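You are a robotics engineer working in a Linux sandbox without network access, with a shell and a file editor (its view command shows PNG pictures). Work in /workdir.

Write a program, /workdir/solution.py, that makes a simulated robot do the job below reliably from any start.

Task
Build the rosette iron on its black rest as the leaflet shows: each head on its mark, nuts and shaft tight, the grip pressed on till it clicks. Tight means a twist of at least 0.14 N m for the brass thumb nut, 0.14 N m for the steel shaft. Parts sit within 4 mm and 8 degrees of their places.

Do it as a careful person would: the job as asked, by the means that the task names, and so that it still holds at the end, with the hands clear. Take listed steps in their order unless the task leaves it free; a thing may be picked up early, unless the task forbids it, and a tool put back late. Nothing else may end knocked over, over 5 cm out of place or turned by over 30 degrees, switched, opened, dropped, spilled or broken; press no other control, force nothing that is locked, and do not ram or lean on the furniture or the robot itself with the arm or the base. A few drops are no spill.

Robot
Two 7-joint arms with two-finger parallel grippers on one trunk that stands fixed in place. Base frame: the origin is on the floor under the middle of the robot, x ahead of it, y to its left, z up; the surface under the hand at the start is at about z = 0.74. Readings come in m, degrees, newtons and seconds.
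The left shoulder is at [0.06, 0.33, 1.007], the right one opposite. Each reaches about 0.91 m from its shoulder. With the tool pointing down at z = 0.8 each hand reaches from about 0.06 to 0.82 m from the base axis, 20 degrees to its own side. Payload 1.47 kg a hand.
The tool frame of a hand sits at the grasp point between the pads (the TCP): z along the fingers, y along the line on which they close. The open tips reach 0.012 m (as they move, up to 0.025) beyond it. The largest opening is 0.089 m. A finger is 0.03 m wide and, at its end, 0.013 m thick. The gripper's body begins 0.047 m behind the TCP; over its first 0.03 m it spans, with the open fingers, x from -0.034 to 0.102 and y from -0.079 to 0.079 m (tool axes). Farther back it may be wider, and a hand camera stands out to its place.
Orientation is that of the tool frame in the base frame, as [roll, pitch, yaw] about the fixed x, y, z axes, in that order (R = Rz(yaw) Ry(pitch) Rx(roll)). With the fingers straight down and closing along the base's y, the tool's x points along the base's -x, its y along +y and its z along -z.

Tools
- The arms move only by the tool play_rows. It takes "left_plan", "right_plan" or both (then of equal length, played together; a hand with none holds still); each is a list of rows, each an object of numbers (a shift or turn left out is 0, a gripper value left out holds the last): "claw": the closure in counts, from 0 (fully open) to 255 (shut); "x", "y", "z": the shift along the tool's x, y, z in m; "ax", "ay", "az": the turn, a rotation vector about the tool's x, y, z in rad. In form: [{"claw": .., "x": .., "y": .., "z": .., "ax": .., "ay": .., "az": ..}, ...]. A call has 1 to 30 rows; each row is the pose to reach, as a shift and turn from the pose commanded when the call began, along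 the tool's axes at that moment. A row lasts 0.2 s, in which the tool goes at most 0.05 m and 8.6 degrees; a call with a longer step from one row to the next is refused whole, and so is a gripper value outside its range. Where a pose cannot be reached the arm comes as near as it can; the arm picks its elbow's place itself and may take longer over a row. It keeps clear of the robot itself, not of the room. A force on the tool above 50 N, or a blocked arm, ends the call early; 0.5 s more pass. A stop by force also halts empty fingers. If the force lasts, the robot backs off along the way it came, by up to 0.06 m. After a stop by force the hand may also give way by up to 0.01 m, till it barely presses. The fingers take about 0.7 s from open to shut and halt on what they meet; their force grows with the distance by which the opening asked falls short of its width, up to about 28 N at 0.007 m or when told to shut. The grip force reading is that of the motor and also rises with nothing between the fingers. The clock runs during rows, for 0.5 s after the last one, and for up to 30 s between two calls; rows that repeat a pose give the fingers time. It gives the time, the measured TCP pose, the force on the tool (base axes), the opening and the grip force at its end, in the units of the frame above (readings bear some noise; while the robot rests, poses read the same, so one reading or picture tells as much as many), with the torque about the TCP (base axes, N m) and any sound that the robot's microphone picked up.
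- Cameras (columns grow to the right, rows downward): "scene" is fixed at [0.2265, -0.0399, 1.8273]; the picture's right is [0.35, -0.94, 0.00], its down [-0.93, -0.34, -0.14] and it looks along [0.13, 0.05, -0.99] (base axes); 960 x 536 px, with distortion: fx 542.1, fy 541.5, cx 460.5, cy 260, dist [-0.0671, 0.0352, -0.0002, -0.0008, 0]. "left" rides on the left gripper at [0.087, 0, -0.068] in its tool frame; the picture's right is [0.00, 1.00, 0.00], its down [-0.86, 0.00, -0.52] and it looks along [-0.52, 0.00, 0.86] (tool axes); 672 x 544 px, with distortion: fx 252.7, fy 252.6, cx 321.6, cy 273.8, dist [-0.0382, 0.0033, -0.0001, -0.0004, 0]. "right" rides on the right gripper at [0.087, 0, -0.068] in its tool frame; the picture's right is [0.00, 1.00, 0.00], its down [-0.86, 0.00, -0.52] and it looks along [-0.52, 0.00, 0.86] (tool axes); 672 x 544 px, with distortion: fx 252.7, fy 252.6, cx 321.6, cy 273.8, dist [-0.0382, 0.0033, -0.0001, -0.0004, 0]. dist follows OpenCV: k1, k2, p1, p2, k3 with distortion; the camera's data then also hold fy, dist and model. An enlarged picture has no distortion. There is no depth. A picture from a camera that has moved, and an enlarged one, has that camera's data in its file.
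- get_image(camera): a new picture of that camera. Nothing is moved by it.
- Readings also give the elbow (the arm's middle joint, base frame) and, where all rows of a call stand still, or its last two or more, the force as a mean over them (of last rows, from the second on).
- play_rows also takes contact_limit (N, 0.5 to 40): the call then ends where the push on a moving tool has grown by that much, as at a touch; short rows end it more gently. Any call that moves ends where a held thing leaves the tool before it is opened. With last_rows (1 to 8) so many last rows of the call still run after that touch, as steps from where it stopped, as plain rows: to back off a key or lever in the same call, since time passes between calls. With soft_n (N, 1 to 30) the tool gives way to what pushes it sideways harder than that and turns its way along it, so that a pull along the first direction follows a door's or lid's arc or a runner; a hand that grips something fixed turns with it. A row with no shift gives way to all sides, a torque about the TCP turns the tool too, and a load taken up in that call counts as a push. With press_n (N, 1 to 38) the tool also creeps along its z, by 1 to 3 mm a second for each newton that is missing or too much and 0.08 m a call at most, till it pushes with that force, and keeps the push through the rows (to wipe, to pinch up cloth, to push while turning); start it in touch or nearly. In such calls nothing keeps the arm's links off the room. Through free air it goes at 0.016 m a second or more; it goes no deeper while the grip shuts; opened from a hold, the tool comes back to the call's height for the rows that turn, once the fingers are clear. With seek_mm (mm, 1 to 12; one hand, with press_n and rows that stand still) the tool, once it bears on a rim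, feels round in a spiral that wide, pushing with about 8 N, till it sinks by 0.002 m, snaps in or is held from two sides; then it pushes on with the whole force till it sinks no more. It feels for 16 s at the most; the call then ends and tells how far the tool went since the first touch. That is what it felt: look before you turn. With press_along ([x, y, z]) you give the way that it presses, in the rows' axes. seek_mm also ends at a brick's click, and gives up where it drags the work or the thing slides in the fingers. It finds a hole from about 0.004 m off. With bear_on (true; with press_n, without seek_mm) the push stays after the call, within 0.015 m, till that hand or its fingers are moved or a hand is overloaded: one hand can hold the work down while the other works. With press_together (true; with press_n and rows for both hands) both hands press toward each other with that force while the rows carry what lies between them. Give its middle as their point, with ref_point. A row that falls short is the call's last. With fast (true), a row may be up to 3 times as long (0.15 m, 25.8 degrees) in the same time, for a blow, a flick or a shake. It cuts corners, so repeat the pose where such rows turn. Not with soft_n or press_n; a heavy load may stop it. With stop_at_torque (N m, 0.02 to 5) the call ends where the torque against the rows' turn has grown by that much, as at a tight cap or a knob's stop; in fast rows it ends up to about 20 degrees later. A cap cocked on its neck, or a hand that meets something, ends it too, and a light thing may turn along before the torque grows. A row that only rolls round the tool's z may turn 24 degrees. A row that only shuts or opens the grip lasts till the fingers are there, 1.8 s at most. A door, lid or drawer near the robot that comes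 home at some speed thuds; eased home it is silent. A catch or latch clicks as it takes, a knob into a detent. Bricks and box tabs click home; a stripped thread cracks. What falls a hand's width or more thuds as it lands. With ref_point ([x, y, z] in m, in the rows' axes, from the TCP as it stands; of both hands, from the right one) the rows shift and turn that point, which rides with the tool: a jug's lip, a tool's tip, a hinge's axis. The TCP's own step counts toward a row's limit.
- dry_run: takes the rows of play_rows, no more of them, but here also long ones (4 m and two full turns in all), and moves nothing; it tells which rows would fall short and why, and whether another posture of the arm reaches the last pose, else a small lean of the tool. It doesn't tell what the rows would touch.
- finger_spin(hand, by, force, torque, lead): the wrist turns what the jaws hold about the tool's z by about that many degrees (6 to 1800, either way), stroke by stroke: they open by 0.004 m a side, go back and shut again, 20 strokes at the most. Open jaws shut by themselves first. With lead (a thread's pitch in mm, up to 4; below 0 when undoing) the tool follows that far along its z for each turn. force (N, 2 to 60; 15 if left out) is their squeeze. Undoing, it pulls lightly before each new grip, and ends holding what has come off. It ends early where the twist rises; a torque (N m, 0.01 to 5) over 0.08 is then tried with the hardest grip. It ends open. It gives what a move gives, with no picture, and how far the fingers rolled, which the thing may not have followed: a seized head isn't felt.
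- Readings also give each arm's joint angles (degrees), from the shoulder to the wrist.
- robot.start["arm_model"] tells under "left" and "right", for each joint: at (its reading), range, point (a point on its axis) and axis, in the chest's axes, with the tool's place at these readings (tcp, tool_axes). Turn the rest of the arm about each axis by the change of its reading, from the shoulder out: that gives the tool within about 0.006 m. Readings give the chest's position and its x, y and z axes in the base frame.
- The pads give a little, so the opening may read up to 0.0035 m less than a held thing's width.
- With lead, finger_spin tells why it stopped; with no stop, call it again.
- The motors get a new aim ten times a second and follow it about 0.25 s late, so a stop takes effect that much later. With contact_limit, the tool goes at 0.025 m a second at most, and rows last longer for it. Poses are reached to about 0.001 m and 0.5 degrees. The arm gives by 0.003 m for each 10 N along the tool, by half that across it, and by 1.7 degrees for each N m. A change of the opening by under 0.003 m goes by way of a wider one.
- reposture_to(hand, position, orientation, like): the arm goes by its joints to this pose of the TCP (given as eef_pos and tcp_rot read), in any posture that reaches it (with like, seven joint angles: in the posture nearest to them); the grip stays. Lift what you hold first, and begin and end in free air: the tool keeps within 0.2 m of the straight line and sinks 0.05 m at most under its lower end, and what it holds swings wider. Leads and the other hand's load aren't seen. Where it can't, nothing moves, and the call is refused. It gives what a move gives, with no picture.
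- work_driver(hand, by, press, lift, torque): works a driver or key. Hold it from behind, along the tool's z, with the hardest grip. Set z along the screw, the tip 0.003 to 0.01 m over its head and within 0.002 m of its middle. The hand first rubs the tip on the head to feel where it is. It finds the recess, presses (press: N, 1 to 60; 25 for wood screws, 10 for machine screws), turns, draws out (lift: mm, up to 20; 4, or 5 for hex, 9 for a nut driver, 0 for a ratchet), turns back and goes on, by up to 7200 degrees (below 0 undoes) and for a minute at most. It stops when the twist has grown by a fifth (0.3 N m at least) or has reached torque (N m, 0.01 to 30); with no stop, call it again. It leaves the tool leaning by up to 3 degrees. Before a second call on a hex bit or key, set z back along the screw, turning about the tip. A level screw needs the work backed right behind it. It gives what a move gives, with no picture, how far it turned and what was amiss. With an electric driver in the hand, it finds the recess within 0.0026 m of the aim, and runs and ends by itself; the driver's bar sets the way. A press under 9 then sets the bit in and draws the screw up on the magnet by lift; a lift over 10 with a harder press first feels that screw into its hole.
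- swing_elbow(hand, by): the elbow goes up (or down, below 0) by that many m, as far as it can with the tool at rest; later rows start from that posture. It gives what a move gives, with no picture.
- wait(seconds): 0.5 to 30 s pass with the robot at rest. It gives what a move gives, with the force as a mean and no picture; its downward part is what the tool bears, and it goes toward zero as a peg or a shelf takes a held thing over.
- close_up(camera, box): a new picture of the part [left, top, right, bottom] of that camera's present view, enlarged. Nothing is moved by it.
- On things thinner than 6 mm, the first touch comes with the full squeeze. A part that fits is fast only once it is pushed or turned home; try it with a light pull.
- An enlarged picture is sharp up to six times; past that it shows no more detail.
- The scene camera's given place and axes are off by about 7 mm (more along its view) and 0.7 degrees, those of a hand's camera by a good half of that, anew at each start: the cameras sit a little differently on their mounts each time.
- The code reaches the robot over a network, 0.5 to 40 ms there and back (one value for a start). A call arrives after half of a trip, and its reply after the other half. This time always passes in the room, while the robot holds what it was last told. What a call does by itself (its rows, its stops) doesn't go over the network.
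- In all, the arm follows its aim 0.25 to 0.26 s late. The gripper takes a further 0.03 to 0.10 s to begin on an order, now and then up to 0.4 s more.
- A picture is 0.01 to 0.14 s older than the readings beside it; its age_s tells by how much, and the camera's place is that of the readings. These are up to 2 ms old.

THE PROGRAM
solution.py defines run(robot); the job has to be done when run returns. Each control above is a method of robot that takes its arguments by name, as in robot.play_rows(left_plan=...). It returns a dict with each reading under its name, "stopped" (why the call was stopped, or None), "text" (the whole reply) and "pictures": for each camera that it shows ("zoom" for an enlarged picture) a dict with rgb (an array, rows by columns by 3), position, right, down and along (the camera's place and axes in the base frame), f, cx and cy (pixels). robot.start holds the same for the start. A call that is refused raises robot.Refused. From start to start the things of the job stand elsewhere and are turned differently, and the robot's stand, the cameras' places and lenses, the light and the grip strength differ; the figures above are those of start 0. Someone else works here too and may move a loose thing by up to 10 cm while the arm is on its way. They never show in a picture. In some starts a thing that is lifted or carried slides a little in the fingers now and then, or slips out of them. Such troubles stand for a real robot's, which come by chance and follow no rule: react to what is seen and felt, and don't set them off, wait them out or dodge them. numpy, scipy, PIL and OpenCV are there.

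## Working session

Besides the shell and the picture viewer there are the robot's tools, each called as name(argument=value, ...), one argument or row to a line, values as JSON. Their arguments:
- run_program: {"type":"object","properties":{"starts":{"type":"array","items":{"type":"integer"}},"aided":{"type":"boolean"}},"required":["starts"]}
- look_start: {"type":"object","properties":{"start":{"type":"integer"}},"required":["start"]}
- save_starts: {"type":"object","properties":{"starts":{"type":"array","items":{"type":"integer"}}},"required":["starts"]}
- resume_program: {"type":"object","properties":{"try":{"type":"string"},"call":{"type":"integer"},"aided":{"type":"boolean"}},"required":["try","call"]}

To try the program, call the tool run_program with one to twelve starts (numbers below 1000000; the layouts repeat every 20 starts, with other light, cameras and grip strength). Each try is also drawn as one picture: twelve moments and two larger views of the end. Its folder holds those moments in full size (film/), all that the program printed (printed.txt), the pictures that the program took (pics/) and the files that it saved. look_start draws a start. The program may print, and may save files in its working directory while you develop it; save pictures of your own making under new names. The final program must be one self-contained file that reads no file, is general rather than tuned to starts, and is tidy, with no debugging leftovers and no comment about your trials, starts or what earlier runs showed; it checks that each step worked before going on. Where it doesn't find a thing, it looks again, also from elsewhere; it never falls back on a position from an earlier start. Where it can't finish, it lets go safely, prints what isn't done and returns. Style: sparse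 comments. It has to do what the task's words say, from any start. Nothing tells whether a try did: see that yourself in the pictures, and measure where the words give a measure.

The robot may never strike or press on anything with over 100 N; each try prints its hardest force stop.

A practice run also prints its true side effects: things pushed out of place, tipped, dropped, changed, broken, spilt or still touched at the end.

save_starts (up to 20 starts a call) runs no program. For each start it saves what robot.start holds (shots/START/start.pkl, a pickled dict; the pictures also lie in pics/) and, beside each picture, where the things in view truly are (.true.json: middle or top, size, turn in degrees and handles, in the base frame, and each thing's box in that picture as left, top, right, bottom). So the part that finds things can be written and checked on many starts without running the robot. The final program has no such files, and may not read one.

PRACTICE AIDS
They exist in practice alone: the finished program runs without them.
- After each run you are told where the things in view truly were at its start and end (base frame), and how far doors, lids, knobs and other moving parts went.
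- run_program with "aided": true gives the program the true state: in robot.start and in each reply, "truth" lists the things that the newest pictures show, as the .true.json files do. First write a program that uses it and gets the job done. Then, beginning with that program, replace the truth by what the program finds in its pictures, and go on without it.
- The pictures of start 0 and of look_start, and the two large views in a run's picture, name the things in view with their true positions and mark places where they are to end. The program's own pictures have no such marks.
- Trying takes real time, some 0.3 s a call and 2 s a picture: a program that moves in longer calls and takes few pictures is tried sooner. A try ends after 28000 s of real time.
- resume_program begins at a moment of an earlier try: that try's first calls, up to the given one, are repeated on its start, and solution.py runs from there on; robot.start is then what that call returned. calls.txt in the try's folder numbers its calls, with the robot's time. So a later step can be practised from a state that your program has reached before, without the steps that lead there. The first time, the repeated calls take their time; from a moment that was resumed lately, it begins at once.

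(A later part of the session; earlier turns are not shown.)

```bash
cd /workdir; cat src/a_shapes.py src/b_vision.py
```

```text
"""Builds the rosette iron on its rest: heads, cross, thumb nuts, shaft, guard and grip."""
from collections import Counter, namedtuple
from contextlib import suppress
from functools import cached_property
from itertools import product

import cv2
import numpy as np
from scipy.optimize import least_squares
from scipy.spatial.transform import Rotation

MM = 0.001
DEG = np.pi / 180
UP = np.array([0.0, 0.0, 1.0])
BENCH, POCKETS = 0.740, 0.7489
HEADS = ('flower', 'wheel', 'star', 'heart')


class Trouble(Exception):
    """A step did not work."""


class Lost(Trouble):
    """A part was not found from anywhere."""


class NoRoom(Trouble):
    """No pose of the hand is both in reach and clear of other things."""


def turn(vector):
    return Rotation.from_rotvec(vector).as_matrix()


def turn_of(matrix):
    return Rotation.from_matrix(matrix).as_rotvec()


def unit(v):
    return v / np.maximum(np.linalg.norm(v, axis=-1, keepdims=True), 1e-12)


def wrap(angle, period=360):
    return (angle + period / 2) % period - period / 2


def polar(r, angle):
    return np.stack([r * np.cos(angle), r * np.sin(angle)], -1)


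def distances(a, b):
    return np.linalg.norm(np.asarray(a)[:, None, :2] - np.asarray(b)[None, :, :2], axis=2)


class Pose:
    def __init__(self, p, R=None):
        self.p = np.array(p, float)
        self.R = np.eye(3) if R is None else R

    def __mul__(self, other):
        return Pose(self.p + self.R @ other.p, self.R @ other.R)

    def inverse(self):
        return Pose(-self.R.T @ self.p, self.R.T)

    def out(self, points):
        return np.asarray(points) @ self.R.T + self.p

    def into(self, points):
        return (np.asarray(points) - self.p) @ self.R

    def raised(self, dz):
        return Pose(self.p + dz * UP, self.R)

    def spun(self, degrees):
        return Pose(self.p, self.R @ turn(UP * degrees * DEG))

    @property
    def yaw(self):
        return np.arctan2(self.R[1, 0], self.R[0, 0]) / DEG

    @property
    def tilt(self):
        return np.arccos(np.clip(self.R[2, 2], -1, 1)) / DEG


def upright(p, yaw=0.0):
    return Pose(p).spun(yaw)


def pointing_down(p, yaw, lean=0.0):
    """A tool pose; a lean above 0 swings the fingers toward the camera's side."""
    return Pose(p, turn(UP * yaw * DEG) @ np.diag([1.0, -1, -1]) @ turn([0, lean * DEG, 0]))


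# ---------------------------------------------------------------- the parts, in mm

def circle(r, centre=(0, 0)):
    return polar(r, np.linspace(0, 2 * np.pi, 73)) + centre


def head_outline(kind):
    """Centre line of the rim, and the outer ends of the spokes."""
    a = np.linspace(0, 2 * np.pi, 361)
    if kind == 'flower':
        return polar(15.4 + 13.5 * np.abs(np.cos(3 * a)) ** 0.5, a), polar(17, np.arange(30, 360, 60) * DEG)
    if kind == 'wheel':
        return circle(28.95), polar(28, np.arange(0, 360, 45) * DEG)
    if kind == 'star':
        corners = polar(np.resize([28.95, 14.5], 11), np.arange(11) * 36 * DEG)
        return corners, corners[1::2]
    length = 13 * np.cos(a) - 5 * np.cos(2 * a) - 2 * np.cos(3 * a) - np.cos(4 * a)
    return np.c_[1.67 * length - 1.1, 27.85 * np.sin(a) ** 3], np.array([[-6, 21], [-6, -21]])


def resample(line, step):
    line = np.asarray(line, float)
    run = np.r_[0, np.cumsum(np.linalg.norm(np.diff(line, axis=0), axis=1))]
    marks = np.linspace(0, run[-1], max(2, int(round(run[-1] / step)) + 1))
    ends = np.stack([np.interp(marks, run, column) for column in line.T], -1)
    return (ends[1:] + ends[:-1]) / 2, unit(np.diff(ends, axis=0))


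class Shape:
    """A turned body (z, r) with sharp edges on level faces."""

    def __init__(self, profile, period=None, reach=None, sides=(0, 0)):
        self.profile = np.array(profile, float) * MM
        self.height = self.profile[-1, 0]
        self.reach = self.profile[:, 1].max() if reach is None else reach * MM
        self.period = period
        self.edges = np.zeros((0, 7))
        spots, slopes = resample(self.profile, 2 * MM)
        keep = (slopes[:, 0] > 0.5) & (spots[:, 0] > sides[0] * MM) & (spots[:, 0] < sides[1] * MM)
        self.sides = np.c_[spots[keep], slopes[keep, 1] / slopes[keep, 0]]

    def edge(self, line, z, face=0, offset=0.0, step=1.5):
        """An edge; a bare steel face to the left of the line looks up (1) or down (-1)."""
        spots, along = resample(line, step)
        spots = spots + offset * np.c_[along[:, 1], -along[:, 0]]
        n = len(spots)
        rows = np.c_[spots * MM, np.full(n, z * MM), along, np.zeros(n), np.full(n, face)]
        self.edges = np.vstack([self.edges, rows])
        return self

    @cached_property
    def cloud(self):
        spots = np.vstack([resample(np.vstack([self.profile, [self.height, 0]]), 3 * MM)[0], self.profile])
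        rings = [np.c_[circle(r)[::2], np.full(37, z)] for z, r in spots]
        return np.vstack(rings + [self.edges[:, :3]])

    def attitudes(self, tilts, step):
        """Orientations at these tilts, leaning every way and rolled about the shape's own axis."""
        return [turn(UP * way * DEG) @ turn([0, tilt * DEG, 0]) @ turn(UP * roll * DEG)
                for tilt in tilts for way in range(0, 360 if tilt % 180 else 1, step)
                for roll in range(0, self.period or 1, step)]

    def inside(self, points):
        r = np.interp(points[..., 2], *self.profile.T, left=0, right=0)
        return np.hypot(points[..., 0], points[..., 1]) < r - 0.25 * MM

    def contour(self, eye):
        """Visible edge points from eye, the normals of their sight planes, and their faces."""
        edges = self.edges[self.edges[:, 6] * (eye[2] - self.edges[:, 2]) >= 0]
        points, faces = edges[:, :3], edges[:, 6]
        normals = unit(np.cross(edges[:, 3:6], eye - points))
        z, r, slope = self.sides.T
        cosine = (r + slope * (eye[2] - z)) / max(np.hypot(eye[0], eye[1]), 1e-6)
        ok = np.abs(cosine) < 0.98
        for sign in (-1, 1):
            angle = np.arctan2(eye[1], eye[0]) + sign * np.arccos(cosine[ok])
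            points = np.vstack([points, np.c_[polar(r[ok], angle), z[ok]]])
            normals = np.vstack([normals, unit(np.c_[polar(1, angle), -slope[ok]])])
            faces = np.r_[faces, np.zeros(ok.sum())]
        steps = np.r_[1, 2, 3:70:3][:, None] * MM
        seen = ~self.inside(points[:, None] + steps * unit(eye - points)[:, None]).any(1)
        return points[seen], normals[seen], faces[seen]


def head_shape(kind):
    period = {'flower': 60, 'wheel': 45, 'star': 72, 'heart': 360}[kind]
    shape = Shape([(0, 6), (45.9, 6), (46, 3), (64.5, 3), (66, 1.8)], period, 30, (24, 46))
    rim, spokes = head_outline(kind)
    lines = [rim] + [np.array([7 * unit(end), end - unit(end)]) for end in spokes]
    for (z, face), line, way in product(((14, 1), (0, -1)), lines, (1, -1)):
        shape.edge(line[::way], z, face, offset=0.9, step=2)
    return shape.edge(circle(5.9), 46, 1, step=1).edge(circle(1.9), 66, step=0.6)


def cross_shape():
    shape = Shape([(0, 10), (17.9, 10), (18, 4), (28.5, 4), (30, 3)], 90, 67)
    end = polar(10.3, np.linspace(-90, 90, 7) * DEG) + [56.57, 0]
    for (z, face), angle in product(((4, 1), (0, -1)), (45, 135, 225, 315)):
        R = turn(UP * angle * DEG)[:2, :2]
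        shape.edge(np.vstack([[12, -10.3], end, [12, 10.3]]) @ R.T, z, face, step=2.5)
        shape.edge(circle(4.25, [56.57, 0])[::-1] @ R.T, z, face, step=1.2)
    return shape.edge(circle(9.8), 18)


def turned_shapes():
    nut = Shape([(0, 7.3), (0.7, 8), (2.3, 8), (2.4, 9.8), (3.2, 10.6), (11.2, 10.6), (12, 9.8)], sides=(1, 11))
    for r, z in ((3.75, 0), (7.2, 0), (8, 2.3), (10.6, 3.2), (10.6, 11.2), (9.8, 12), (7.2, 12), (3.75, 12)):
        nut.edge(circle(r), z, step=0.5 if r < 8 else 1)
    shaft = Shape([(0, 11.5), (14, 11.5), (14.1, 8.5), (15, 8.5), (15.1, 6.5), (55.5, 6.5), (55.6, 3.8), (99, 3.8),
                   (102, 2.3)], sides=(1, 99))
    for r, z, face, step in ((11.5, 0, -1, 1), (11.5, 13.8, 1, 1), (6.5, 55.5, 1, 0.8), (2.3, 102, 1, 0.6)):
        shaft.edge(circle(r), z, face, step=step)
    guard = Shape([(0, 28), (8, 28), (10, 26)], sides=(0, 8))
    for r, z in ((4.45, 0), (28, 0), (28, 8), (26, 10), (4.45, 10)):
        guard.edge(circle(r), z, step=0.6 if r < 8 else 2)
    grip = Shape([(0, 10.4), (11.5, 10.4), (11.6, 9.5), (30, 11.7), (45, 13), (64.5, 13.5), (76, 11.5), (84, 5.5)],
                 sides=(1, 84))
    for r, z in ((10.4, 0), (10.2, 11.5), (11.5, 76)):
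        grip.edge(circle(r), z, step=1.2)
    return {'nut': nut, 'shaft': shaft, 'guard': guard, 'grip': grip}


def marks_shape():
    shape = Shape([(0, 0), (0.1, 0)], 360, 113)
    for kind, seat in SEATS.items():
        shape.edge(0.85 * head_outline(kind)[0] + seat.p[:2] / MM, 0)
    return shape


SEATS = {kind: Pose([x * MM, y * MM, 0]) for kind, (x, y) in zip(HEADS, ((40, 40), (40, -40), (-40, 40), (-40, -40)))}
MARKS = marks_shape()
SHAPES = {kind: head_shape(kind) for kind in HEADS} | {'cross': cross_shape()} | turned_shapes()


# ---------------------------------------------------------------- pictures

def finger_tip(gap):
    """How far the finger tips reach beyond the TCP at this opening."""
    return np.sqrt(0.05715 ** 2 - (gap / 2 - 0.0076) ** 2) - 0.03195


def inside_hand(points, gap, margin=0.0):
    """Which points, in the tool's axes, lie in the fingers, their links or the gripper's body."""
    x, y, z = np.abs(points[..., 0]) - margin, np.abs(points[..., 1]), points[..., 2] - margin
    back = finger_tip(gap) - z
    outer = gap / 2 + margin + np.where(back < 0.014, 0.009, 0.016) + 1.2 * np.maximum(back - 0.036, 0)
    finger = (back > 0) & (x < 0.016 + 0.006 * (back > 0.036)) & (y > gap / 2 - margin) & (y < outer)
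    return finger | ((z < -0.046) & (x < 0.04) & (y < 0.09))


class View:
    def __init__(self, picture, mount=np.zeros(6), gain=1.0, tool=None, gap=0.089):
        self.picture, self.tool, self.gap = picture, tool, gap
        self.f, self.centre = picture['f'], np.array([picture['cx'], picture['cy']])
        self.size = np.array(picture['rgb'].shape[1::-1])
        self.gain = gain
        self.cache = {}
        self.remount(mount)

    def remount(self, mount):
        self.eye = camera_pose(self.picture) * Pose(mount[:3], turn(mount[3:]))

    @property
    def rgb(self):
        return self.picture['rgb'] * np.float32(self.gain)

    def project(self, points):
        local = self.eye.into(points)
        return local[..., :2] / np.maximum(local[..., 2:], 1e-3) * self.f + self.centre

    def on_plane(self, pixels, z):
        pixels = np.asarray(pixels, float)
        rays = np.concatenate([(pixels - self.centre) / self.f, np.ones(pixels.shape[:-1] + (1,))], -1) @ self.eye.R.T
        return self.eye.p + rays * ((z - self.eye.p[2]) / np.minimum(rays[..., 2:], -0.05))

    def edge_on(self, pose):
        return abs(unit(pose.into(self.eye.p))[2]) < 0.24

    def sees(self, points):
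        pixels = self.project(points)
        seen = ((pixels > 3) & (pixels < self.size - 4)).all(-1)
        if self.tool is not None:
            local, eye = self.tool.into(points), self.tool.into(self.eye.p)
            for x in (0.016, 0.008, 0.0, -0.008, -0.016, 0.021, 0.039):
                share = ((x - eye[0]) / np.minimum(local[..., 0] - eye[0], -1e-6))[..., None]
                seen &= (share[..., 0] > 1) | ~inside_hand(eye + share * (local - eye), self.gap, 0.3 * MM)
        return seen

    def sample(self, image, points):
        pixels = self.project(points).astype(np.float32)
        return cv2.remap(image, pixels[..., 0], pixels[..., 1], cv2.INTER_LINEAR)

    def silhouettes(self, things):
        mask = np.zeros(self.size[::-1], np.uint8)
        for thing in things:
            pixels = np.clip(self.project(thing.pose.out(thing.shape.cloud[::3])), -3000, 3000)
            cv2.fillConvexPoly(mask, cv2.convexHull(np.int32(pixels)), 1)
        return cv2.dilate(mask, disc(11))

    def edge_field(self):
        if 'edges' not in self.cache:
            self.cache['edges'] = edge_field(self.rgb, max(0.8, self.f / 1000))
        return self.cache['edges']


def camera_pose(picture):
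    u, _, v = np.linalg.svd(np.c_[picture['right'], picture['down'], picture['along']])
    return Pose(picture['position'], u @ v)


def greyness(rgb):
    return rgb[..., 2] - 0.55 * np.maximum(rgb[..., 0], rgb[..., 1])


def edge_field(rgb, blur):
    """Per pixel: strength and doubled direction of the colour edge, and the way toward bare steel."""
    rgb = cv2.GaussianBlur(rgb, (0, 0), blur)
    gx, gy = (cv2.Sobel(rgb, cv2.CV_32F, k, 1 - k, scale=blur / 8) for k in (1, 0))
    xx, yy, xy = (cv2.transform(a * b, np.ones((1, 3))) for a, b in ((gx, gx), (gy, gy), (gx, gy)))
    power = xx + yy
    crest = power / (cv2.dilate(power, np.ones((3, 3)), iterations=int(round(blur + 0.3))) + 1e-3)
    scale = crest / (power + 30)
    grey = greyness(rgb)
    return np.dstack([(xx - yy) * scale, 2 * xy * scale] + [cv2.Sobel(grey, cv2.CV_32F, k, 1 - k) for k in (1, 0)])


def edge_profiles(view, shape, pose, offsets):
    """How edge-like the picture is at each offset across each visible edge point of the shape."""
    points, normals, faces = shape.contour(pose.into(view.eye.p))
    points, normals = pose.out(points), normals @ pose.R.T
    seen = view.sees(points)
    points, normals, grey = points[seen], normals[seen], (faces[seen, None] > 0) & (pose.tilt < 45)
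    if not len(points):
        return points, normals, np.zeros((0, len(offsets)))
    field = view.sample(view.edge_field(), points[:, None] + offsets[:, None] * normals[:, None])
    nx, ny = unit(normals @ view.eye.R[:, :2]).T[..., None]
    support = np.maximum(field[..., 0] * (nx * nx - ny * ny) + field[..., 1] * 2 * nx * ny, 0) ** 2
    wrong_way = field[..., 2] * nx + field[..., 3] * ny > 0
    return points, normals, support * (1 - 0.85 * grey * wrong_way)


def match(view, shape, pose):
    """The share of the shape's edges that the picture shows."""
    pixel = np.linalg.norm(pose.p - view.eye.p) / view.f
    support = edge_profiles(view, shape, pose, np.linspace(-1, 1, 5) * max(0.3 * MM, 0.6 * pixel))[2]
    return support.max(1).sum() / max(len(support), 40)


def fit(views, shape, guess, spread, axes=np.eye(3), start=None, blurs=(1.6, 1.0, 0.6, 0.35, 0.22)):
    """Pulls the shape onto the edges; spread is the doubt about guess, in mm and degrees along axes."""
    frame = np.kron(np.eye(2), axes)
    prior = frame @ np.diag((np.array(spread) * np.repeat([MM, DEG], 3)) ** -2.0) @ frame.T
    pose = start or guess
    for blur in np.array(blurs) * MM:
        offsets = np.linspace(-3.5, 3.5, 29) * blur
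        points, normals, support = map(np.vstack, zip(*(edge_profiles(v, shape, pose, offsets) for v in views)))
        slopes = np.c_[normals, np.cross(points - pose.p, normals)]
        drift = np.r_[pose.p - guess.p, turn_of(pose.R @ guess.R.T)]
        step = np.zeros(6)
        for _ in range(8):
            pull = support * np.exp(-0.5 * ((offsets - (slopes @ step)[:, None]) / blur) ** 2)
            total = pull.sum(1)
            weighted = slopes.T * (total / (total + 0.5) / (2 * blur) ** 2)
            target = pull @ offsets / np.maximum(total, 1e-9)
            step = np.linalg.solve(weighted @ slopes + prior, weighted @ target - prior @ drift)
        pose = Pose(pose.p + step[:3], turn(step[3:]) @ pose.R)
    scores = [match(view, shape, pose) for view in views]
    return pose, min(np.average(scores, weights=[view.f for view in views]), 1.5 * min(scores))


def best_fit(views, shape, starts, spread, axes=np.eye(3), keep=3):
    rough = [fit(views, shape, s, spread, axes, s, (1.2, 0.7, 0.45)) + (s,) for s in starts]
    rough.sort(key=lambda r: -r[1])
    fine = [fit(views, shape, s, spread, axes, pose, (0.5, 0.35, 0.22, 0.22)) for pose, _, s in rough[:keep]]
    return max(fine, key=lambda r: r[1])


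def lattice(axes, *reaches, step=MM):
    """Shifts along the columns of axes, each up to its reach in mm."""
    ticks = [np.arange(-round(r * MM / step), round(r * MM / step) + 1) * step for r in reaches]
    return np.stack(np.meshgrid(*ticks), -1).reshape(-1, 3) @ axes.T


def scan(views, shape, poses, shifts, count=3, blur=0.5):
    """The few shifted poses whose edges are best seen."""
    scores = np.zeros((len(poses), len(shifts)))
    for view in views:
        sigma = blur * MM * view.f / np.linalg.norm(poses[0].p - view.eye.p)
        field = cv2.GaussianBlur(view.edge_field()[..., :2], (0, 0), sigma)
        lens = np.array([[view.f, 0, view.centre[0]], [0, view.f, view.centre[1]], [0, 0, 1]]) @ view.eye.R.T
        moves = np.float32(lens @ shifts.T)[:, :, None]
        for row, pose in zip(scores, poses):
            points, normals, _ = shape.contour(pose.into(view.eye.p))
            points, normals = pose.out(points), normals @ pose.R.T
            seen = view.sees(points)
            if seen.any():
                nx, ny = unit(normals[seen] @ view.eye.R[:, :2]).T
                u, v, w = moves + np.float32(lens @ (points[seen] - view.eye.p).T)[:, None]
                found = cv2.remap(field, u / w, v / w, cv2.INTER_NEAREST).reshape(len(shifts), -1)
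                row += found @ np.float32(np.c_[nx * nx - ny * ny, 2 * nx * ny]).ravel() / max(seen.sum(), 40)
    picked = []
    for _ in range(count):
        i, j = np.unravel_index(scores.argmax(), scores.shape)
        picked.append(Pose(poses[i].p + shifts[j], poses[i].R))
        scores[i, np.linalg.norm(shifts - shifts[j], axis=1) < 4.4 * blur * MM] = -9
    return picked
```

```bash
cd /workdir; cat src/c_find.py src/d_arm.py src/e_bench.py
```

```text
# ---------------------------------------------------------------- finding things

class Grid:
    """A level raster over the bench; rows run along y, columns along x."""

    def __init__(self, low, high, step):
        self.low, self.step = np.array(low[:2], float), step
        self.shape = tuple(np.maximum(np.ceil((np.array(high[:2]) - self.low) / step), 1).astype(int)[::-1])

    def points(self, z):
        rows, columns = np.indices(self.shape)
        return np.dstack([self.place(np.dstack([columns, rows])), np.full(self.shape, z)])

    def place(self, cells):
        return self.low + np.asarray(cells) * self.step

    def cell(self, places):
        return (np.asarray(places)[..., :2] - self.low) / self.step

    def read(self, image, places):
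        cells = np.clip(np.round(self.cell(places)).astype(int), 0, np.array(self.shape[::-1]) - 1)
        return image[cells[..., 1], cells[..., 0]]

    def draw(self, view, z):
        """The view as seen from straight above at height z, and where it is valid."""
        points = self.points(z)
        seen = cv2.resize(view.sees(points[1::3, 1::3]).astype(np.uint8), self.shape[::-1])
        return view.sample(view.rgb, points), cv2.erode(seen, np.ones((5, 5))) > 0


def footprint(view, low, high, step):
    corners = view.on_plane(np.array([[0, 0], [0, 1], [1, 0], [1, 1]]) * view.size, BENCH)[:, :2]
    low, high = np.maximum(corners.min(0), low), np.minimum(corners.max(0), high)
    return Grid(low, np.maximum(high, low + 0.15), step)


def disc(size):
    return cv2.getStructuringElement(cv2.MORPH_ELLIPSE, (int(size) | 1,) * 2)


def tidy(mask, opening, closing):
    mask = cv2.morphologyEx(mask.astype(np.uint8), cv2.MORPH_OPEN, disc(opening))
    return cv2.morphologyEx(mask, cv2.MORPH_CLOSE, disc(closing))


def blobs(mask, grid):
    """(centre, area in mm², outline) of each patch."""
    found = []
    for line in cv2.findContours(mask, cv2.RETR_EXTERNAL, cv2.CHAIN_APPROX_NONE)[0]:
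        m = cv2.moments(line)
        if m['m00'] > 4:
            centre = grid.place([m['m10'] / m['m00'], m['m01'] / m['m00']])
            found.append((centre, m['m00'] * (grid.step / MM) ** 2, grid.place(line[:, 0])))
    return found


def wood_balance(rgb):
    """Channel gains that give the bench its usual tone."""
    r, g, b = rgb[::3, ::3].reshape(-1, 3).T + 1.0
    wood = (r > 60) & (r < 250) & (g < 0.96 * r) & (g > 0.68 * r) & (b < 0.83 * g) & (b > 0.48 * g)
    if wood.mean() < 0.03:
        return np.ones(3)
    return np.array([1, 0.82 / np.median(g[wood] / r[wood]), 0.56 / np.median(b[wood] / r[wood])])


def colours(rgb):
    hue, sat, val = cv2.split(cv2.cvtColor(cv2.GaussianBlur(rgb, (0, 0), 0.7), cv2.COLOR_RGB2HSV))
    wood = (hue > 30) & (hue < 41) & (sat > 0.22) & (sat < 0.68) & (val > 45)
    usual = (np.median(hue[wood]), np.median(val[wood])) if wood.mean() > 0.05 else (35.5, 190)
    hue = wrap(hue + 35.5 - usual[0])
    gleam = (sat > 0.3) & (val > 190) & (hue > np.where(val > 1.35 * usual[1], 38.3, 40.5))
    glare = (sat > 0.17) & (val > 170) & (hue < 17 + val / 17.5)
    return {
        'wood': wood,
        'green': (hue > 105) & (hue < 175) & (sat > 0.12) & (val > 25),
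        'blue': (hue < -120) & (hue > -165) & (sat > 0.3) & (val > 35),
        'white': (sat < np.where((hue > 105) & (hue < 175), 0.1, 0.21)) & (val > 75),
        'red': (np.abs(hue - 5) < 14) & (sat > 0.5) & (val > 60),
        'brass': (hue < 62) & (((hue > 40.5) & (sat > 0.72) & (val > 55)) | gleam),
        'orange': (hue > 8) & (((hue < 21 + 18 * sat) & (sat > 0.5) & (val > 45)) | glare),
    }


def find_rest(view):
    """The rest's pose, from four red marks on the corners of a square, or None."""
    z = POCKETS
    grid = footprint(view, [0.1, -0.6], [0.9, 0.6], 1.5 * MM)
    rgb, seen = grid.draw(view, z)
    marks = np.array([c for c, area, _ in blobs(tidy(colours(rgb)['red'] & seen, 1, 5), grid) if 450 < area < 2400])
    for a in marks:
        for b in marks:
            middle, half = (a + b) / 2, (a - b) / 2
            others = middle + np.outer([1, -1], [-half[1], half[0]])
            if abs(np.hypot(*half) - 56.6 * MM) < 4 * MM and distances(marks, others).min(0).max() < 7 * MM:
                yaw = np.arctan2(half[1], half[0]) / DEG + 45
                starts = [upright([*middle, z], yaw + quarter) for quarter in (0, 90, 180, 270)]
                pose, score = best_fit([view], MARKS, starts, (5, 5, 8, 1, 1, 2), keep=1)
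                return upright([*view.on_plane(view.project(pose.p), z)], pose.yaw) if score > 0.45 else None
    return None


def calibrate(views):
    """The camera's true seat on the hand and the rest's pose, from views of the marks at several turns."""
    corners = np.array([seat.p for seat in SEATS.values()])
    sightings = []
    for view in views:
        rest = find_rest(view)
        if rest is not None:
            pose = fit([view], MARKS, rest, (9, 9, 9, 2, 2, 3))[0]
            sightings.append((view, view.project(pose.out(corners)), rest))
    if len(sightings) < 4:
        raise Trouble('the marks were not seen well enough to set the camera')

    def errors(x):
        found, places = [], upright(x[6:9], x[9]).out(corners)
        for view, pixels, _ in sightings:
            view.remount(x[:6])
            found.append((view.on_plane(pixels, x[8]) - places)[:, :2].ravel() / (0.1 * MM))
        return np.concatenate(found + [x[:3] / (8 * MM), x[3:6] / DEG, [(x[8] - POCKETS) / (0.1 * MM)]])

    rest = sightings[0][2]
    x = least_squares(errors, np.r_[np.zeros(6), rest.p, rest.yaw], x_scale=[MM] * 9 + [1]).x
    x = least_squares(errors, x, x_scale=[MM] * 9 + [1], loss='soft_l1', f_scale=2).x
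    return x[:6], upright(x[6:9], x[9]), np.sqrt(np.mean(errors(x)[:-7] ** 2)) * 0.1 * MM


class Search:
    """Looks for loose parts in one view."""

    # colour, (height, radius) of the discs that show it, least share
    DISCS = {'nut': ('brass', [(8, 10)], 0.22), 'guard': ('orange', [(9, 26)], 0.6),
             'grip': ('orange', [(20, 9), (42, 12), (66, 13), (78, 9)], 0.45),
             'shaft': ('glint', [(17, 12), (59, 7), (105, 4)], 0.07)}

    def __init__(self, view, bench):
        self.view, self.grid = view, footprint(view, bench.low, bench.high, 2 * MM)
        self.tones = {name: mask.astype(np.float32) for name, mask in colours(view.rgb).items()}
        width = max(5, 9 * MM * view.f / (view.eye.p[2] - BENCH))
        glint = cv2.morphologyEx(greyness(view.rgb), cv2.MORPH_TOPHAT, np.ones((int(width),) * 2))
        self.tones['glint'] = np.clip(glint / 25 - 0.4, 0, 1)
        self.seen = view.sees(self.grid.points(BENCH + 4 * MM))
        self.on_rest = bench.on_rest(self.grid.points(0))
        self.ground = self.tone('wood', 0) + self.tone('green', 0) > 0.5
        self.paper = np.zeros(self.grid.shape, np.uint8)
        behind = self.grid.points(0)[..., 0] > bench.rest.p[0] + 0.09
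        white = tidy(tidy((self.tone('white', 0) > 0.5) & behind, 1, 3), 19, 31)
        for line in cv2.findContours(white, cv2.RETR_EXTERNAL, cv2.CHAIN_APPROX_SIMPLE)[0]:
            if cv2.contourArea(line) * self.grid.step ** 2 > 0.06 ** 2:
                cv2.fillConvexPoly(self.paper, cv2.convexHull(line), 1)
        self.open = self.seen & (cv2.dilate(self.paper, disc(7)) == 0)
        self.spectra = {}

    def tone(self, name, z):
        return self.view.sample(self.tones[name], self.grid.points(BENCH + 4 * MM + z))

    def hide(self, tone, things):
        self.tones[tone] *= 1 - self.view.silhouettes([thing for thing in things if not thing.shape.period])

    def peaks(self, score, least, radius, count, apart=12 * MM):
        rows, columns = np.nonzero((score >= cv2.dilate(score, disc(9))) & (score > least) & self.open)
        found = []
        for k in np.argsort(-score[rows, columns]):
            place = self.grid.place([columns[k], rows[k]])
            ring = circle(radius + 10 * MM, place)
            seen = self.grid.read(self.seen, ring)
            if seen.mean() > 0.4 and self.grid.read(self.ground, ring)[seen].mean() > 0.25:
                if all(np.hypot(*(place - other)) > apart for other, _ in found):
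                    found.append((place, (rows[k], columns[k])))
            if len(found) == count:
                break
        return found

    def spectrum(self, z):
        if z not in self.spectra:
            fine = Grid(self.grid.low, self.grid.place(self.grid.shape[::-1]), MM)
            rgb, seen = fine.draw(self.view, BENCH + 5 * MM + z)
            field = cv2.GaussianBlur(edge_field(rgb, 0.7)[..., :2] * seen[..., None], (0, 0), 1.1)[::2, ::2]
            size = [cv2.getOptimalDFTSize(n + 34) for n in self.grid.shape]
            self.spectra[z] = cv2.dft(np.pad(field, [(0, a - b) for a, b in zip(size + [2], field.shape)]))
        return self.spectra[z]

    def by_outline(self, kind, count):
        shape = SHAPES[kind]
        edges = shape.edges[shape.edges[:, 2] == shape.edges[0, 2]]
        spectrum = self.spectrum(edges[0, 2])
        yaws = np.arange(0, shape.period, 3 if kind == 'cross' else 6)
        maps = []
        for yaw in yaws:
            spots = upright([0, 0, 0], yaw).out(edges[:, :3])[:, :2] / self.grid.step
            doubled = -polar(1, 2 * (np.arctan2(edges[:, 4], edges[:, 3]) + yaw * DEG)) / len(edges)
            pattern = np.zeros_like(spectrum)
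            for corner in np.ndindex(2, 2):
                cells = np.floor(spots).astype(int) + corner
                np.add.at(pattern, (cells[:, 1], cells[:, 0]), doubled * (1 - np.abs(spots - cells)).prod(1)[:, None])
            likeness = cv2.idft(cv2.mulSpectrums(spectrum, cv2.dft(pattern), 0, conjB=True), flags=cv2.DFT_SCALE)
            maps.append(likeness[:self.grid.shape[0], :self.grid.shape[1], 0])
        which = np.argmax(maps, 0)
        return [upright([*place, BENCH + 5 * MM], yaws[which[cell]])
                for place, cell in self.peaks(np.max(maps, 0), 0.12, shape.reach, count)]

    def by_colour(self, kind, count):
        tone, discs, least = self.DISCS[kind]
        shares = []
        for z, r in discs:
            layer = self.tone(tone, z * MM)
            shares.append(cv2.filter2D(layer, -1, disc(r) / disc(r).sum()))
        share = np.maximum(np.prod(shares, 0), 0) ** (1 / len(discs))
        return [upright([*place, BENCH + 4 * MM]) for place, _ in self.peaks(share, least, SHAPES[kind].reach, count)]

    def tangles(self, known, count):
        """Places with edges in all directions that no known thing accounts for."""
        field = self.view.edge_field()[..., :2] * (1 - self.view.silhouettes(known))[..., None]
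        field = field * (np.linalg.norm(field, axis=2, keepdims=True) > 0.3)
        sigma = 8 * MM * self.view.f / (self.view.eye.p[2] - BENCH)
        smooth = cv2.GaussianBlur(np.dstack([field, np.linalg.norm(field, axis=2)]), (0, 0), sigma)
        self.tones['tangle'] = smooth[..., 2] - np.linalg.norm(smooth[..., :2], axis=2)
        return [place for place, _ in self.peaks(self.tone('tangle', 12 * MM), 0.03, 0.04, count, 0.035)]

    def patches(self, tone, known, count):
        """Places of this colour that no known thing accounts for."""
        self.hide(tone, known)
        share = cv2.GaussianBlur(self.tone(tone, 10 * MM), (0, 0), 7)
        return [place for place, _ in self.peaks(share, 0.25, 0.04, count, 0.035)]

    def share(self, tone, thing):
        """How much of the thing's middle part shows this colour."""
        axis = np.linspace(0.3, 0.8, 4)[:, None, None] * thing.shape.height * UP
        spots = thing.pose.out(axis) + lattice(np.eye(3), 3, 3, 0, step=MM) * thing.shape.profile[:, 1].max() / (5 * MM)
        return self.view.sample(self.tones[tone], spots).mean()

    def belief(self, thing):
        """Above 1 where such a part is taken to lie."""
        belief = match(self.view, thing.shape, thing.pose) / PARTS[thing.kind].least
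        if thing.kind == 'nut':
            brass = self.share('brass', thing)
            belief = min(max(belief, brass / 0.27), brass / 0.1, belief / 0.45, 2.0) * (self.share('orange', thing) < 0.35)
        if thing.kind in ('grip', 'guard'):
            belief = min(belief, self.share('orange', thing) / 0.3)
        return belief * (self.share('blue', thing) < 0.3)

    def guesses(self, kind, count):
        return self.by_colour(kind, count) if kind in self.DISCS else self.by_outline(kind, count)


# ---------------------------------------------------------------- the arms

GIVE = 0.3 * MM  # along the tool, for each newton

# a point on a screw in the base frame and in the tool's, the screw's axis in the tool's, the opening between strokes,
# and the wrist's range
Stance = namedtuple('Stance', 'centre pivot axis opening low high')


def split_turn(R):
    """A tool's orientation as its yaw and its lean away from straight down (a level rotation vector)."""
    axis = np.cross(-UP, R[:, 2])
    lean = unit(axis) * np.arctan2(np.linalg.norm(axis), -R[2, 2])
    return Pose([0, 0, 0], turn(-lean) @ R).yaw, lean


def join_turn(yaw, lean):
    return turn(lean) @ pointing_down(UP, yaw).R


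def as_row(step):
    return dict(zip(('x', 'y', 'z', 'ax', 'ay', 'az'), step.tolist()))


def claw_for(gap):
    return int(np.clip(round((1 - gap / 0.0888) * 255), 0, 255))


class Arm:
    def __init__(self, robot, hand):
        self.robot, self.hand, self.side = robot, hand, 1 if hand == 'left' else -1
        self.reply = robot.start
        self.model = robot.start['arm_model'][hand]
        self.chest = Pose(robot.start['chest position'], np.array(robot.start['chest axes']).T)
        self.shoulder = self.chest.out(self.model['point'][0])
        self.lens = robot.start['pictures'][hand]
        self.camera = self.pose.inverse() * camera_pose(self.lens)
        self.mount, self.gain = np.zeros(6), wood_balance(self.lens['rgb'])
        self.aim, self.samples = self.pose, 1
        self.wall, self.jaws = np.inf, np.zeros(3)
        self.load = self.rest = self.home = None
        self.trail, self.clicked = [], False

    def reading(self, name):
        return self.reply[f'{self.hand}_{name}']

    @property
    def pose(self):
        return Pose(self.reading('eef_pos'), Rotation.from_euler('xyz', self.reading('tcp_rot'), degrees=True).as_matrix())

    @property
    def gap(self):
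        return self.reading('finger_gap')

    def bearing(self, p):
        return np.arctan2(p[1] - self.shoulder[1], p[0] - self.shoulder[0]) / DEG

    def twist(self, pose):
        """How far the wrist is wound from its middle at this pose."""
        return wrap(split_turn(pose.R)[0] - self.bearing(pose.p))

    def forward(self, angles):
        """The tool's pose, and each joint's axis and place."""
        pose, axes, points = self.chest, [], []
        turns = turn(unit(np.array(self.model['axis'])) * (np.subtract(angles, self.model['at']) * DEG)[:, None])
        for axis, point, R in zip(self.model['axis'], self.model['point'], turns):
< truncated lines 313-366 >
...     self.reply = getattr(self.robot, name)(**arguments)
        stopped = self.reply['stopped']
        self.clicked |= 'snap' in self.reply['text']
        if self.load and (self.gap < 3 * MM or 'left the tool' in (stopped or '')):
            self.take_aim_from_readings()
            raise Trouble(f'the {self.load.kind} slipped')
        return stopped

    def play(self, rows, **options):
        return self.call('play_rows', **{f'{self.hand}_plan': rows}, **options)

    def take_aim_from_readings(self):
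        self.aim, self.samples = self.pose, 1

    def refine_aim(self):
        self.samples = min(self.samples + 1, 6)
        off = self.aim.inverse() * self.pose
        self.aim = self.aim * Pose(off.p / self.samples, turn(turn_of(off.R) / self.samples))

    def row(self, pose):
        step = self.aim.inverse() * pose
        return as_row(np.r_[step.p, turn_of(step.R)])

    def path(self, goals, step=0.04):
        """Poses from the present aim by way of the goals, turning the way that the wrist can."""
        poses = []
        for a, b in zip([self.aim, *goals], goals):
            (_, lean_a), (_, lean_b) = split_turn(a.R), split_turn(b.R)
            yaw_a, yaw_b = (self.bearing(pose.p) + self.twist(pose) for pose in (a, b))
            swing = np.hypot(yaw_b - yaw_a, np.linalg.norm(lean_b - lean_a) / DEG)
            count = int(np.ceil(max(np.linalg.norm(b.p - a.p) / step, swing / 8.2, 1e-6)))
            poses += [Pose(a.p + s * (b.p - a.p), join_turn(yaw_a + s * (yaw_b - yaw_a), lean_a + s * (lean_b - lean_a)))
                      for s in np.arange(1, count + 1) / count]
        return poses

    @property
    def lag(self):
        return np.linalg.norm(self.pose.p - self.aim.p)

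    def move(self, *goals, step=0.04, gap=None, settle=2):
        """Through free air, by way of the goals."""
        poses = self.path(goals, step) + [goals[-1]] * settle
        for part in np.array_split(poses, -(-len(poses) // 21)):
            rows = [self.row(pose) for pose in part]
            if gap is not None:
                rows[0]['claw'] = claw_for(gap)
            stopped = self.play(rows)
            self.aim = part[-1]
            if stopped or self.lag > 0.025:
                self.take_aim_from_readings()
                raise Trouble(f'the {self.hand} arm did not get through: {stopped or "it fell short"}')
        if self.lag > (2 if settle else 6) * MM:
            self.play([self.row(self.aim)] * 3)
        if settle and self.lag > 2.5 * MM:
            self.take_aim_from_readings()
            self.move(goals[-1], goals[-1], goals[-1], step=step, settle=0)
        if self.lag > 6 * MM:
            self.take_aim_from_readings()
            raise Trouble(f'the {self.hand} arm fell short')
        if settle:
            self.refine_aim()

    def reposture(self, goal):
        angles = self.posture(goal)
        if angles is None:
            raise Trouble(f'the {self.hand} arm cannot reach {goal.p.round(2)}')
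        stopped = self.call('reposture_to', hand=self.hand, position=goal.p.tolist(), like=angles.tolist(),
                            orientation=Rotation.from_matrix(goal.R).as_euler('xyz', degrees=True).tolist())
        self.aim, self.samples = goal, 6
        if stopped:
            self.take_aim_from_readings()
            raise Trouble(f'the {self.hand} arm was stopped: {stopped}')

    def touch(self, goal, limit, step):
        """Straight toward goal till something is felt; tells whether it was."""
        start, poses = self.aim, self.path([goal], step)
        for part in np.array_split(poses, -(-len(poses) // 30)):
            stopped = self.play([self.row(pose) for pose in part], contact_limit=limit)
            self.aim = part[-1]
            if stopped:
                way = unit(goal.p - start.p)
                self.aim = Pose(start.p + way * ((self.pose.p - start.p) @ way), self.aim.R)
                if self.lag > 2 * MM:
                    self.take_aim_from_readings()
                return True
        return False

    def roll(self, stance, gap, degrees, step, push=0.0, sink=0.0, **options):
        """Centres, sets the fingers, bears down by push and turns clockwise, sinking on the way."""
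        count = int(np.ceil(abs(degrees) / step))
        shift = self.aim.into(stance.centre) - stance.pivot
        steps = [np.r_[shift, 0, 0, 0]] * 2
        steps += [np.r_[shift + stance.axis * (push + sink * share), stance.axis * degrees * DEG * share]
                  for share in np.arange(push == 0, count + 1) / count]
        rows = [as_row(step) for step in steps]
        rows[1]['claw'] = claw_for(gap)
        stopped = self.play(rows, ref_point=stance.pivot.tolist(), **options)
        self.aim = self.aim * Pose(stance.pivot + steps[-1][:3], turn(steps[-1][3:])) * Pose(-stance.pivot)
        if stopped:
            self.take_aim_from_readings()
        return stopped

    def drive(self, stance, degrees, step, push=0.0, pitch=0.0, limit=None):
        """One stroke on a screwed part, from open to open; tells whether the twist reached limit."""
        twist = self.twist(self.aim)
        start = np.clip(twist, stance.low + max(degrees, 0), stance.high + min(degrees, 0))
        if abs(start - twist) > 1 and self.roll(stance, stance.opening, twist - start, 24 if stance.axis[2] == 1 else 8):
            raise Trouble('the open hand was stopped at the screw')
        self.refine_aim()
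        options = {'stop_at_torque': limit} if limit else {}
        stopped = self.roll(stance, 0, degrees, step, GIVE * push, pitch * degrees / 360, **options)
        relief = stance.axis * (0 if stopped else -GIVE * push)
        self.play([as_row(relief), as_row(relief) | {'claw': claw_for(stance.opening)}])
        self.aim = self.aim * Pose(relief)
        if stopped and 'torque' not in stopped:
            raise Trouble(f'the turning hand was stopped: {stopped}')
        return bool(stopped)

    def grip(self, gap=0.0):
        self.play([{'claw': claw_for(gap)}])

    def look(self, points):
        """An enlarged picture that takes in these points."""
        local = (self.pose * self.camera).into(points)
        ray = local[:, :2] / np.maximum(local[:, 2:], 0.02)
        square = np.minimum((ray ** 2).sum(1, keepdims=True), 3)
        ray = ray * (1 + self.lens['dist'][0] * square + self.lens['dist'][1] * square ** 2)
        size = np.array(self.lens['rgb'].shape[1::-1])
        pixels = np.clip(ray * self.lens['f'] + [self.lens['cx'], self.lens['cy']], 0, size)
        half = size / 2 * np.clip(((np.ptp(pixels, axis=0) + 16) / size).max(), 1 / 6, 1)
        middle = np.clip((pixels.min(0) + pixels.max(0)) / 2, half, size - half)
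        box = np.round(np.r_[middle - half, middle + half]).astype(int).tolist()
        picture = self.robot.close_up(camera=self.hand, box=box)['pictures']['zoom']
        return View(picture, self.mount, self.gain, camera_pose(picture) * self.camera.inverse(), self.gap)


# ---------------------------------------------------------------- what stands on the bench

class Thing:
    def __init__(self, kind, pose, score=1.0):
        self.kind, self.pose, self.score, self.shape = kind, pose, score, SHAPES[kind]
        self.blocked, self.failures = [], []

    @property
    def middle(self):
        return self.pose.out([0, 0, self.shape.height / 2])

    @property
    def lowest(self):
        return self.pose.out(self.shape.cloud)[:, 2].min()

    def bounds(self, margin):
        cloud = self.pose.out(self.shape.cloud[::7])
        return np.vstack([cloud + margin * way for way in np.vstack([np.eye(3)[:2], -np.eye(3)[:2]])])

    def covers(self, place, margin):
        return distances(self.pose.out(self.shape.cloud[::3]), [place]).min() < margin


def hand_hull(gap, shut):
    """Points on the underside of the closing fingers, the body, camera and wrist, in the tool's axes."""
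    tip, inner, outer = finger_tip(shut) / MM, shut / 2 / MM, gap / 2 / MM
    boxes = [(-15, 15, inner, outer + 9, tip), (-15, 15, inner, outer + 16, tip - 14),
             (-20, 20, inner, outer + 28, tip - 36), (-20, 20, inner, min(outer + 42, 82), tip - 48),
             (-38, 40, 0, 82, -45), (40, 114, 0, 30, -50)]
    points = [np.c_[circle(r)[::2], np.full(37, z)] for r, z in ((70, -130), (110, -200), (110, -260))]
    for x0, x1, y0, y1, z in boxes:
        x, y = np.meshgrid(*(np.linspace(a, b, int((b - a) / 4) + 2) for a, b in ((x0, x1), (y0, y1))))
        points += [np.c_[x.ravel(), side * y.ravel(), np.full(x.size, z)] for side in (-1, 1)]
    return np.vstack(points) * MM


BODY = np.array([point for point in hand_hull(0.02, 0.02) if point[2] < -0.04])


class Bench:
    def __init__(self, rest):
        self.rest = rest
        self.low, self.high = rest.p[:2] + [-0.24, -0.55], rest.p[:2] + [0.42, 0.55]
        self.grid = Grid(self.low - 0.15, self.high + 0.15, 2 * MM)
        self.ground = {name: np.zeros(self.grid.shape, np.uint8) for name in ('wood', 'green', 'blue', 'paper')}
        self.fixed = np.full(self.grid.shape, BENCH, np.float32)
        self.loose, self.built = [], {}
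        self.bumps, self.doubted = [], []

    def doubt(self, thing):
        self.loose.remove(thing)
        self.doubted.append(thing)

    def lacks(self, kind):
        return sum(thing.kind == kind for thing in self.loose + list(self.built.values())) < PARTS[kind].count

    def note_ground(self, search):
        cells = search.grid.cell(self.grid.points(0)).astype(np.float32)
        for name, mask in self.ground.items():
            seen = search.paper if name == 'paper' else (search.tone(name, 0) > 0.5) & search.open
            mask |= cv2.remap(seen.astype(np.uint8), cells[..., 0], cells[..., 1], cv2.INTER_NEAREST)
        blue = tidy(self.ground['blue'], 3, 25)
        raised = 5.5 * tidy(self.ground['green'], 5, 9) + 9.0 * blue + 66.0 * cv2.erode(blue, disc(13))
        self.fixed = (BENCH + np.maximum(raised * MM, self.leaflet())).astype(np.float32)

    def leaflet(self):
        """Heights of the leaflet, which leans back from a straight foot behind the rest."""
        places = self.grid.points(0)[..., :2]
        paper = (self.ground['paper'] > 0) & (places[..., 0] > self.rest.p[0] + 0.1)
        paper &= np.abs(places[..., 1] - self.rest.p[1]) < 0.42
        rows = np.nonzero(paper.any(1))[0]
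        if len(rows) < 40:
            return 0
        front = self.grid.place(np.c_[paper[rows].argmax(1), rows])
        best = (0, None, None)
        for angle in np.arange(-30, 30.1, 0.5):
            depth = front @ polar(1, angle * DEG)
            near = np.abs(depth[::5, None] - depth) < 3 * MM
            inliers = near[near.sum(1).argmax()]
            best = max(best, (inliers.sum(), angle, front[inliers]), key=lambda b: b[0])
        back, along = polar(1, best[1] * DEG), polar(1, (best[1] + 90) * DEG)
        depth, span = places @ back - np.median(best[2] @ back) + 6 * MM, best[2] @ along
        within = (places @ along > span.min() - 8 * MM) & (places @ along < span.max() + 8 * MM)
        return np.clip(2.1 * depth, 0, 0.27) * within

    def on_rest(self, place, margin=0.0):
        return np.abs((place[..., :2] - self.rest.p[:2]) @ self.rest.R[:2, :2]).max(-1) < 0.08 + margin

    def level(self, place):
        """About where the surface is."""
        return BENCH + (12 if self.on_rest(place) else 4) * MM

    def lay(self, kind, pose):
        thing = Thing(kind, pose)
        return pose.raised(self.level(thing.middle) - thing.lowest)

    def heights(self, without=None):
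        heights = self.fixed.copy()
        corners = self.rest.out(np.array([[1, 1, 0], [1, -1, 0], [-1, -1, 0], [-1, 1, 0]]) * 0.08)
        cv2.fillConvexPoly(heights, np.int32(np.round(self.grid.cell(corners))), BENCH + 13 * MM)
        for thing in self.loose + list(self.built.values()):
            if thing is not without:
                cloud = thing.pose.out(thing.shape.cloud)
                cells = np.clip(np.round(self.grid.cell(cloud)).astype(int), 0, np.array(self.grid.shape[::-1]) - 1)
                np.maximum.at(heights, (cells[:, 1], cells[:, 0]), cloud[:, 2])
        return heights

    def crowding(self, hull, without=None):
        """A cost of tool poses: 0 with room all round, over 100 where the hand would hit something."""
        heights = self.heights(without)
        heights[self.grid.points(0)[..., 1] > self.high[1] - 0.02] = 2
        grown = np.dstack([cv2.dilate(heights, disc(cells)) for cells in (3, 5, 9, 15)])
        margin = np.where(hull[:, 2] > 0.015, MM, 4 * MM)

        def cost(tool):
            points = tool.out(hull)
            hits = (self.grid.read(grown, points) > (points[:, 2] - margin)[:, None]).sum(0)
            return ((hits > 0) + 0.002 * np.minimum(hits, 200)) @ [100, 30, 10, 4]
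        return cost

    def headroom(self, a, b, load):
        """The TCP height for going from pose a to pose b."""
        heights = cv2.dilate(self.heights(), np.ones((3, 3)))[::3, ::3]
        places = self.grid.points(0)[::3, ::3, :2] - a.p[:2]
        way = (b.p - a.p)[:2]
        share = np.clip(places @ way / max(way @ way, 1e-9), 0, 1)
        away = np.linalg.norm(places - share[..., None] * way, axis=2)
        drop = 0.025
        if load:
            drop = 0.015 + max(drop, *(tool.p[2] - Thing(load.kind, tool * load.pose).lowest for tool in (a, b)))
        body = np.vstack([BODY @ tool.R.T for tool in (a, b)])
        body = body[body[:, 2] < 0.08]
        tips = max(heights[away < 0.08].max(initial=0), BENCH + 0.092) + drop
        return max(tips, heights[away < np.hypot(*body.T[:2]).max() + 0.007].max(initial=0) - body[:, 2].min()) + 0.015

    def free_spots(self, near, radius, allowed):
        """The nearest level, empty places for a thing of this radius."""
        taken = (self.heights() > BENCH + 7 * MM).astype(np.uint8)
        room = cv2.distanceTransform(1 - taken, cv2.DIST_L2, 3) * self.grid.step
        places = self.grid.points(BENCH)
        cost = np.linalg.norm(places[..., :2] - near[:2], axis=2) + 3 * np.maximum(radius + 0.05 - room, 0)
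        wood, green = tidy(self.ground['wood'], 3, 5), tidy(self.ground['green'], 5, 3)
        size = disc(2 * (radius + 0.015) / self.grid.step)
        level = cv2.erode(wood & (1 - green), size) | cv2.erode(green, size)
        inside = ((places[..., :2] > self.low + [0.18, 0.08]) & (places[..., :2] < self.high - 0.08)).all(2)
        cost = np.where((level > 0) & (room > radius + 0.015) & inside, cost + 0.15 * green, np.inf)
        places[..., 2] += 8 * MM * green
        spots = np.zeros((0, 3))
        for k in np.argsort(cost, axis=None)[:np.isfinite(cost).sum():5]:
            place = places.reshape(-1, 3)[k]
            if distances(np.vstack([spots, *self.bumps]), [place]).min(initial=1) > 0.05 and allowed(place):
                spots = np.vstack([spots, place])
                if len(spots) == 12:
                    break
        return spots
```

```bash
cd /workdir; sed -n 60,130p src/d_arm.py
```

```text
    def twist(self, pose):
        """How far the wrist is wound from its middle at this pose."""
        return wrap(split_turn(pose.R)[0] - self.bearing(pose.p))

    def forward(self, angles):
        """The tool's pose, and each joint's axis and place."""
        pose, axes, points = self.chest, [], []
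        turns = turn(unit(np.array(self.model['axis'])) * (np.subtract(angles, self.model['at']) * DEG)[:, None])
        for axis, point, R in zip(self.model['axis'], self.model['point'], turns):
            axes.append(pose.R @ axis)
            points.append(pose.out(point))
            pose = pose * Pose(point - R @ point, R)
        return pose * Pose(self.model['tcp'], np.array(self.model['tool_axes']).T), np.array(axes), np.array(points)

    def solve(self, angles, goal, free=1):
        """The nearest joint angles that reach goal, or None."""
        for _ in range(25):
            pose, axes, points = self.forward(angles)
            error = np.r_[goal.p - pose.p, turn_of(goal.R @ pose.R.T)]
            if np.linalg.norm(error) < 2 * MM:
                return angles
            slopes = np.c_[np.cross(axes, pose.p - points), axes].T * free
            step = slopes.T @ np.linalg.solve(slopes @ slopes.T + 1e-4 * np.eye(6), error) / DEG
            angles = angles + step / max(1, np.abs(step).max() / 20)
        return None

    def strain(self, angles, margin):
        """Above 0 where a joint is near its end or the elbow near the wall."""
        if angles is None:
            return np.inf
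        low, high = np.array(self.model['range'], float).T
        low[3] = 22
        _, axes, points = self.forward(angles)
        elbow = points[3, 1] + 0.125 * abs(axes[3, 1])
        return max((low - angles).max(), (angles - high).max(), (elbow - self.wall + 0.02) / (3 * MM)) + margin

    def posture(self, goal):
        """Easy joint angles that reach goal, or None."""
        for swing in (0, 25, -25, 50, -50):
            angles = np.array([-self.side * self.bearing(goal.p), 15, swing, 100, 0, 65, self.side * self.twist(goal)])
            angles = self.solve(angles, goal, [1, 1, 0, 1, 1, 1, 1])
            if self.strain(angles, 5) < 0:
                return angles
        return None

    def follows(self, poses):
        """Whether the arm gets along these poses from its present posture."""
        angles = np.array(self.reading('joint angles'))
        allowed = max(self.strain(angles, 2) + 0.5, 0)
        for pose in poses:
            angles = self.solve(angles, pose)
            if self.strain(angles, 2) > allowed:
                return False
        return self.strain(angles, 3) < 0 and abs(angles[2]) < 75

    def spare_reach(self, tool):
        """How much farther the arm could stretch at this pose."""
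        along = tool.R[:, 2]
        outward = unit(np.cross(np.cross(tool.p - self.shoulder, UP), along))
        return 0.642 - np.linalg.norm(tool.p - 0.247 * along - 0.076 * outward - self.shoulder)

    def call(self, name, **arguments):
        self.reply = getattr(self.robot, name)(**arguments)
        stopped = self.reply['stopped']
        self.clicked |= 'snap' in self.reply['text']
        if self.load and (self.gap < 3 * MM or 'left the tool' in (stopped or '')):
            self.take_aim_from_readings()
            raise Trouble(f'the {self.load.kind} slipped')
        return stopped

    def play(self, rows, **options):
```

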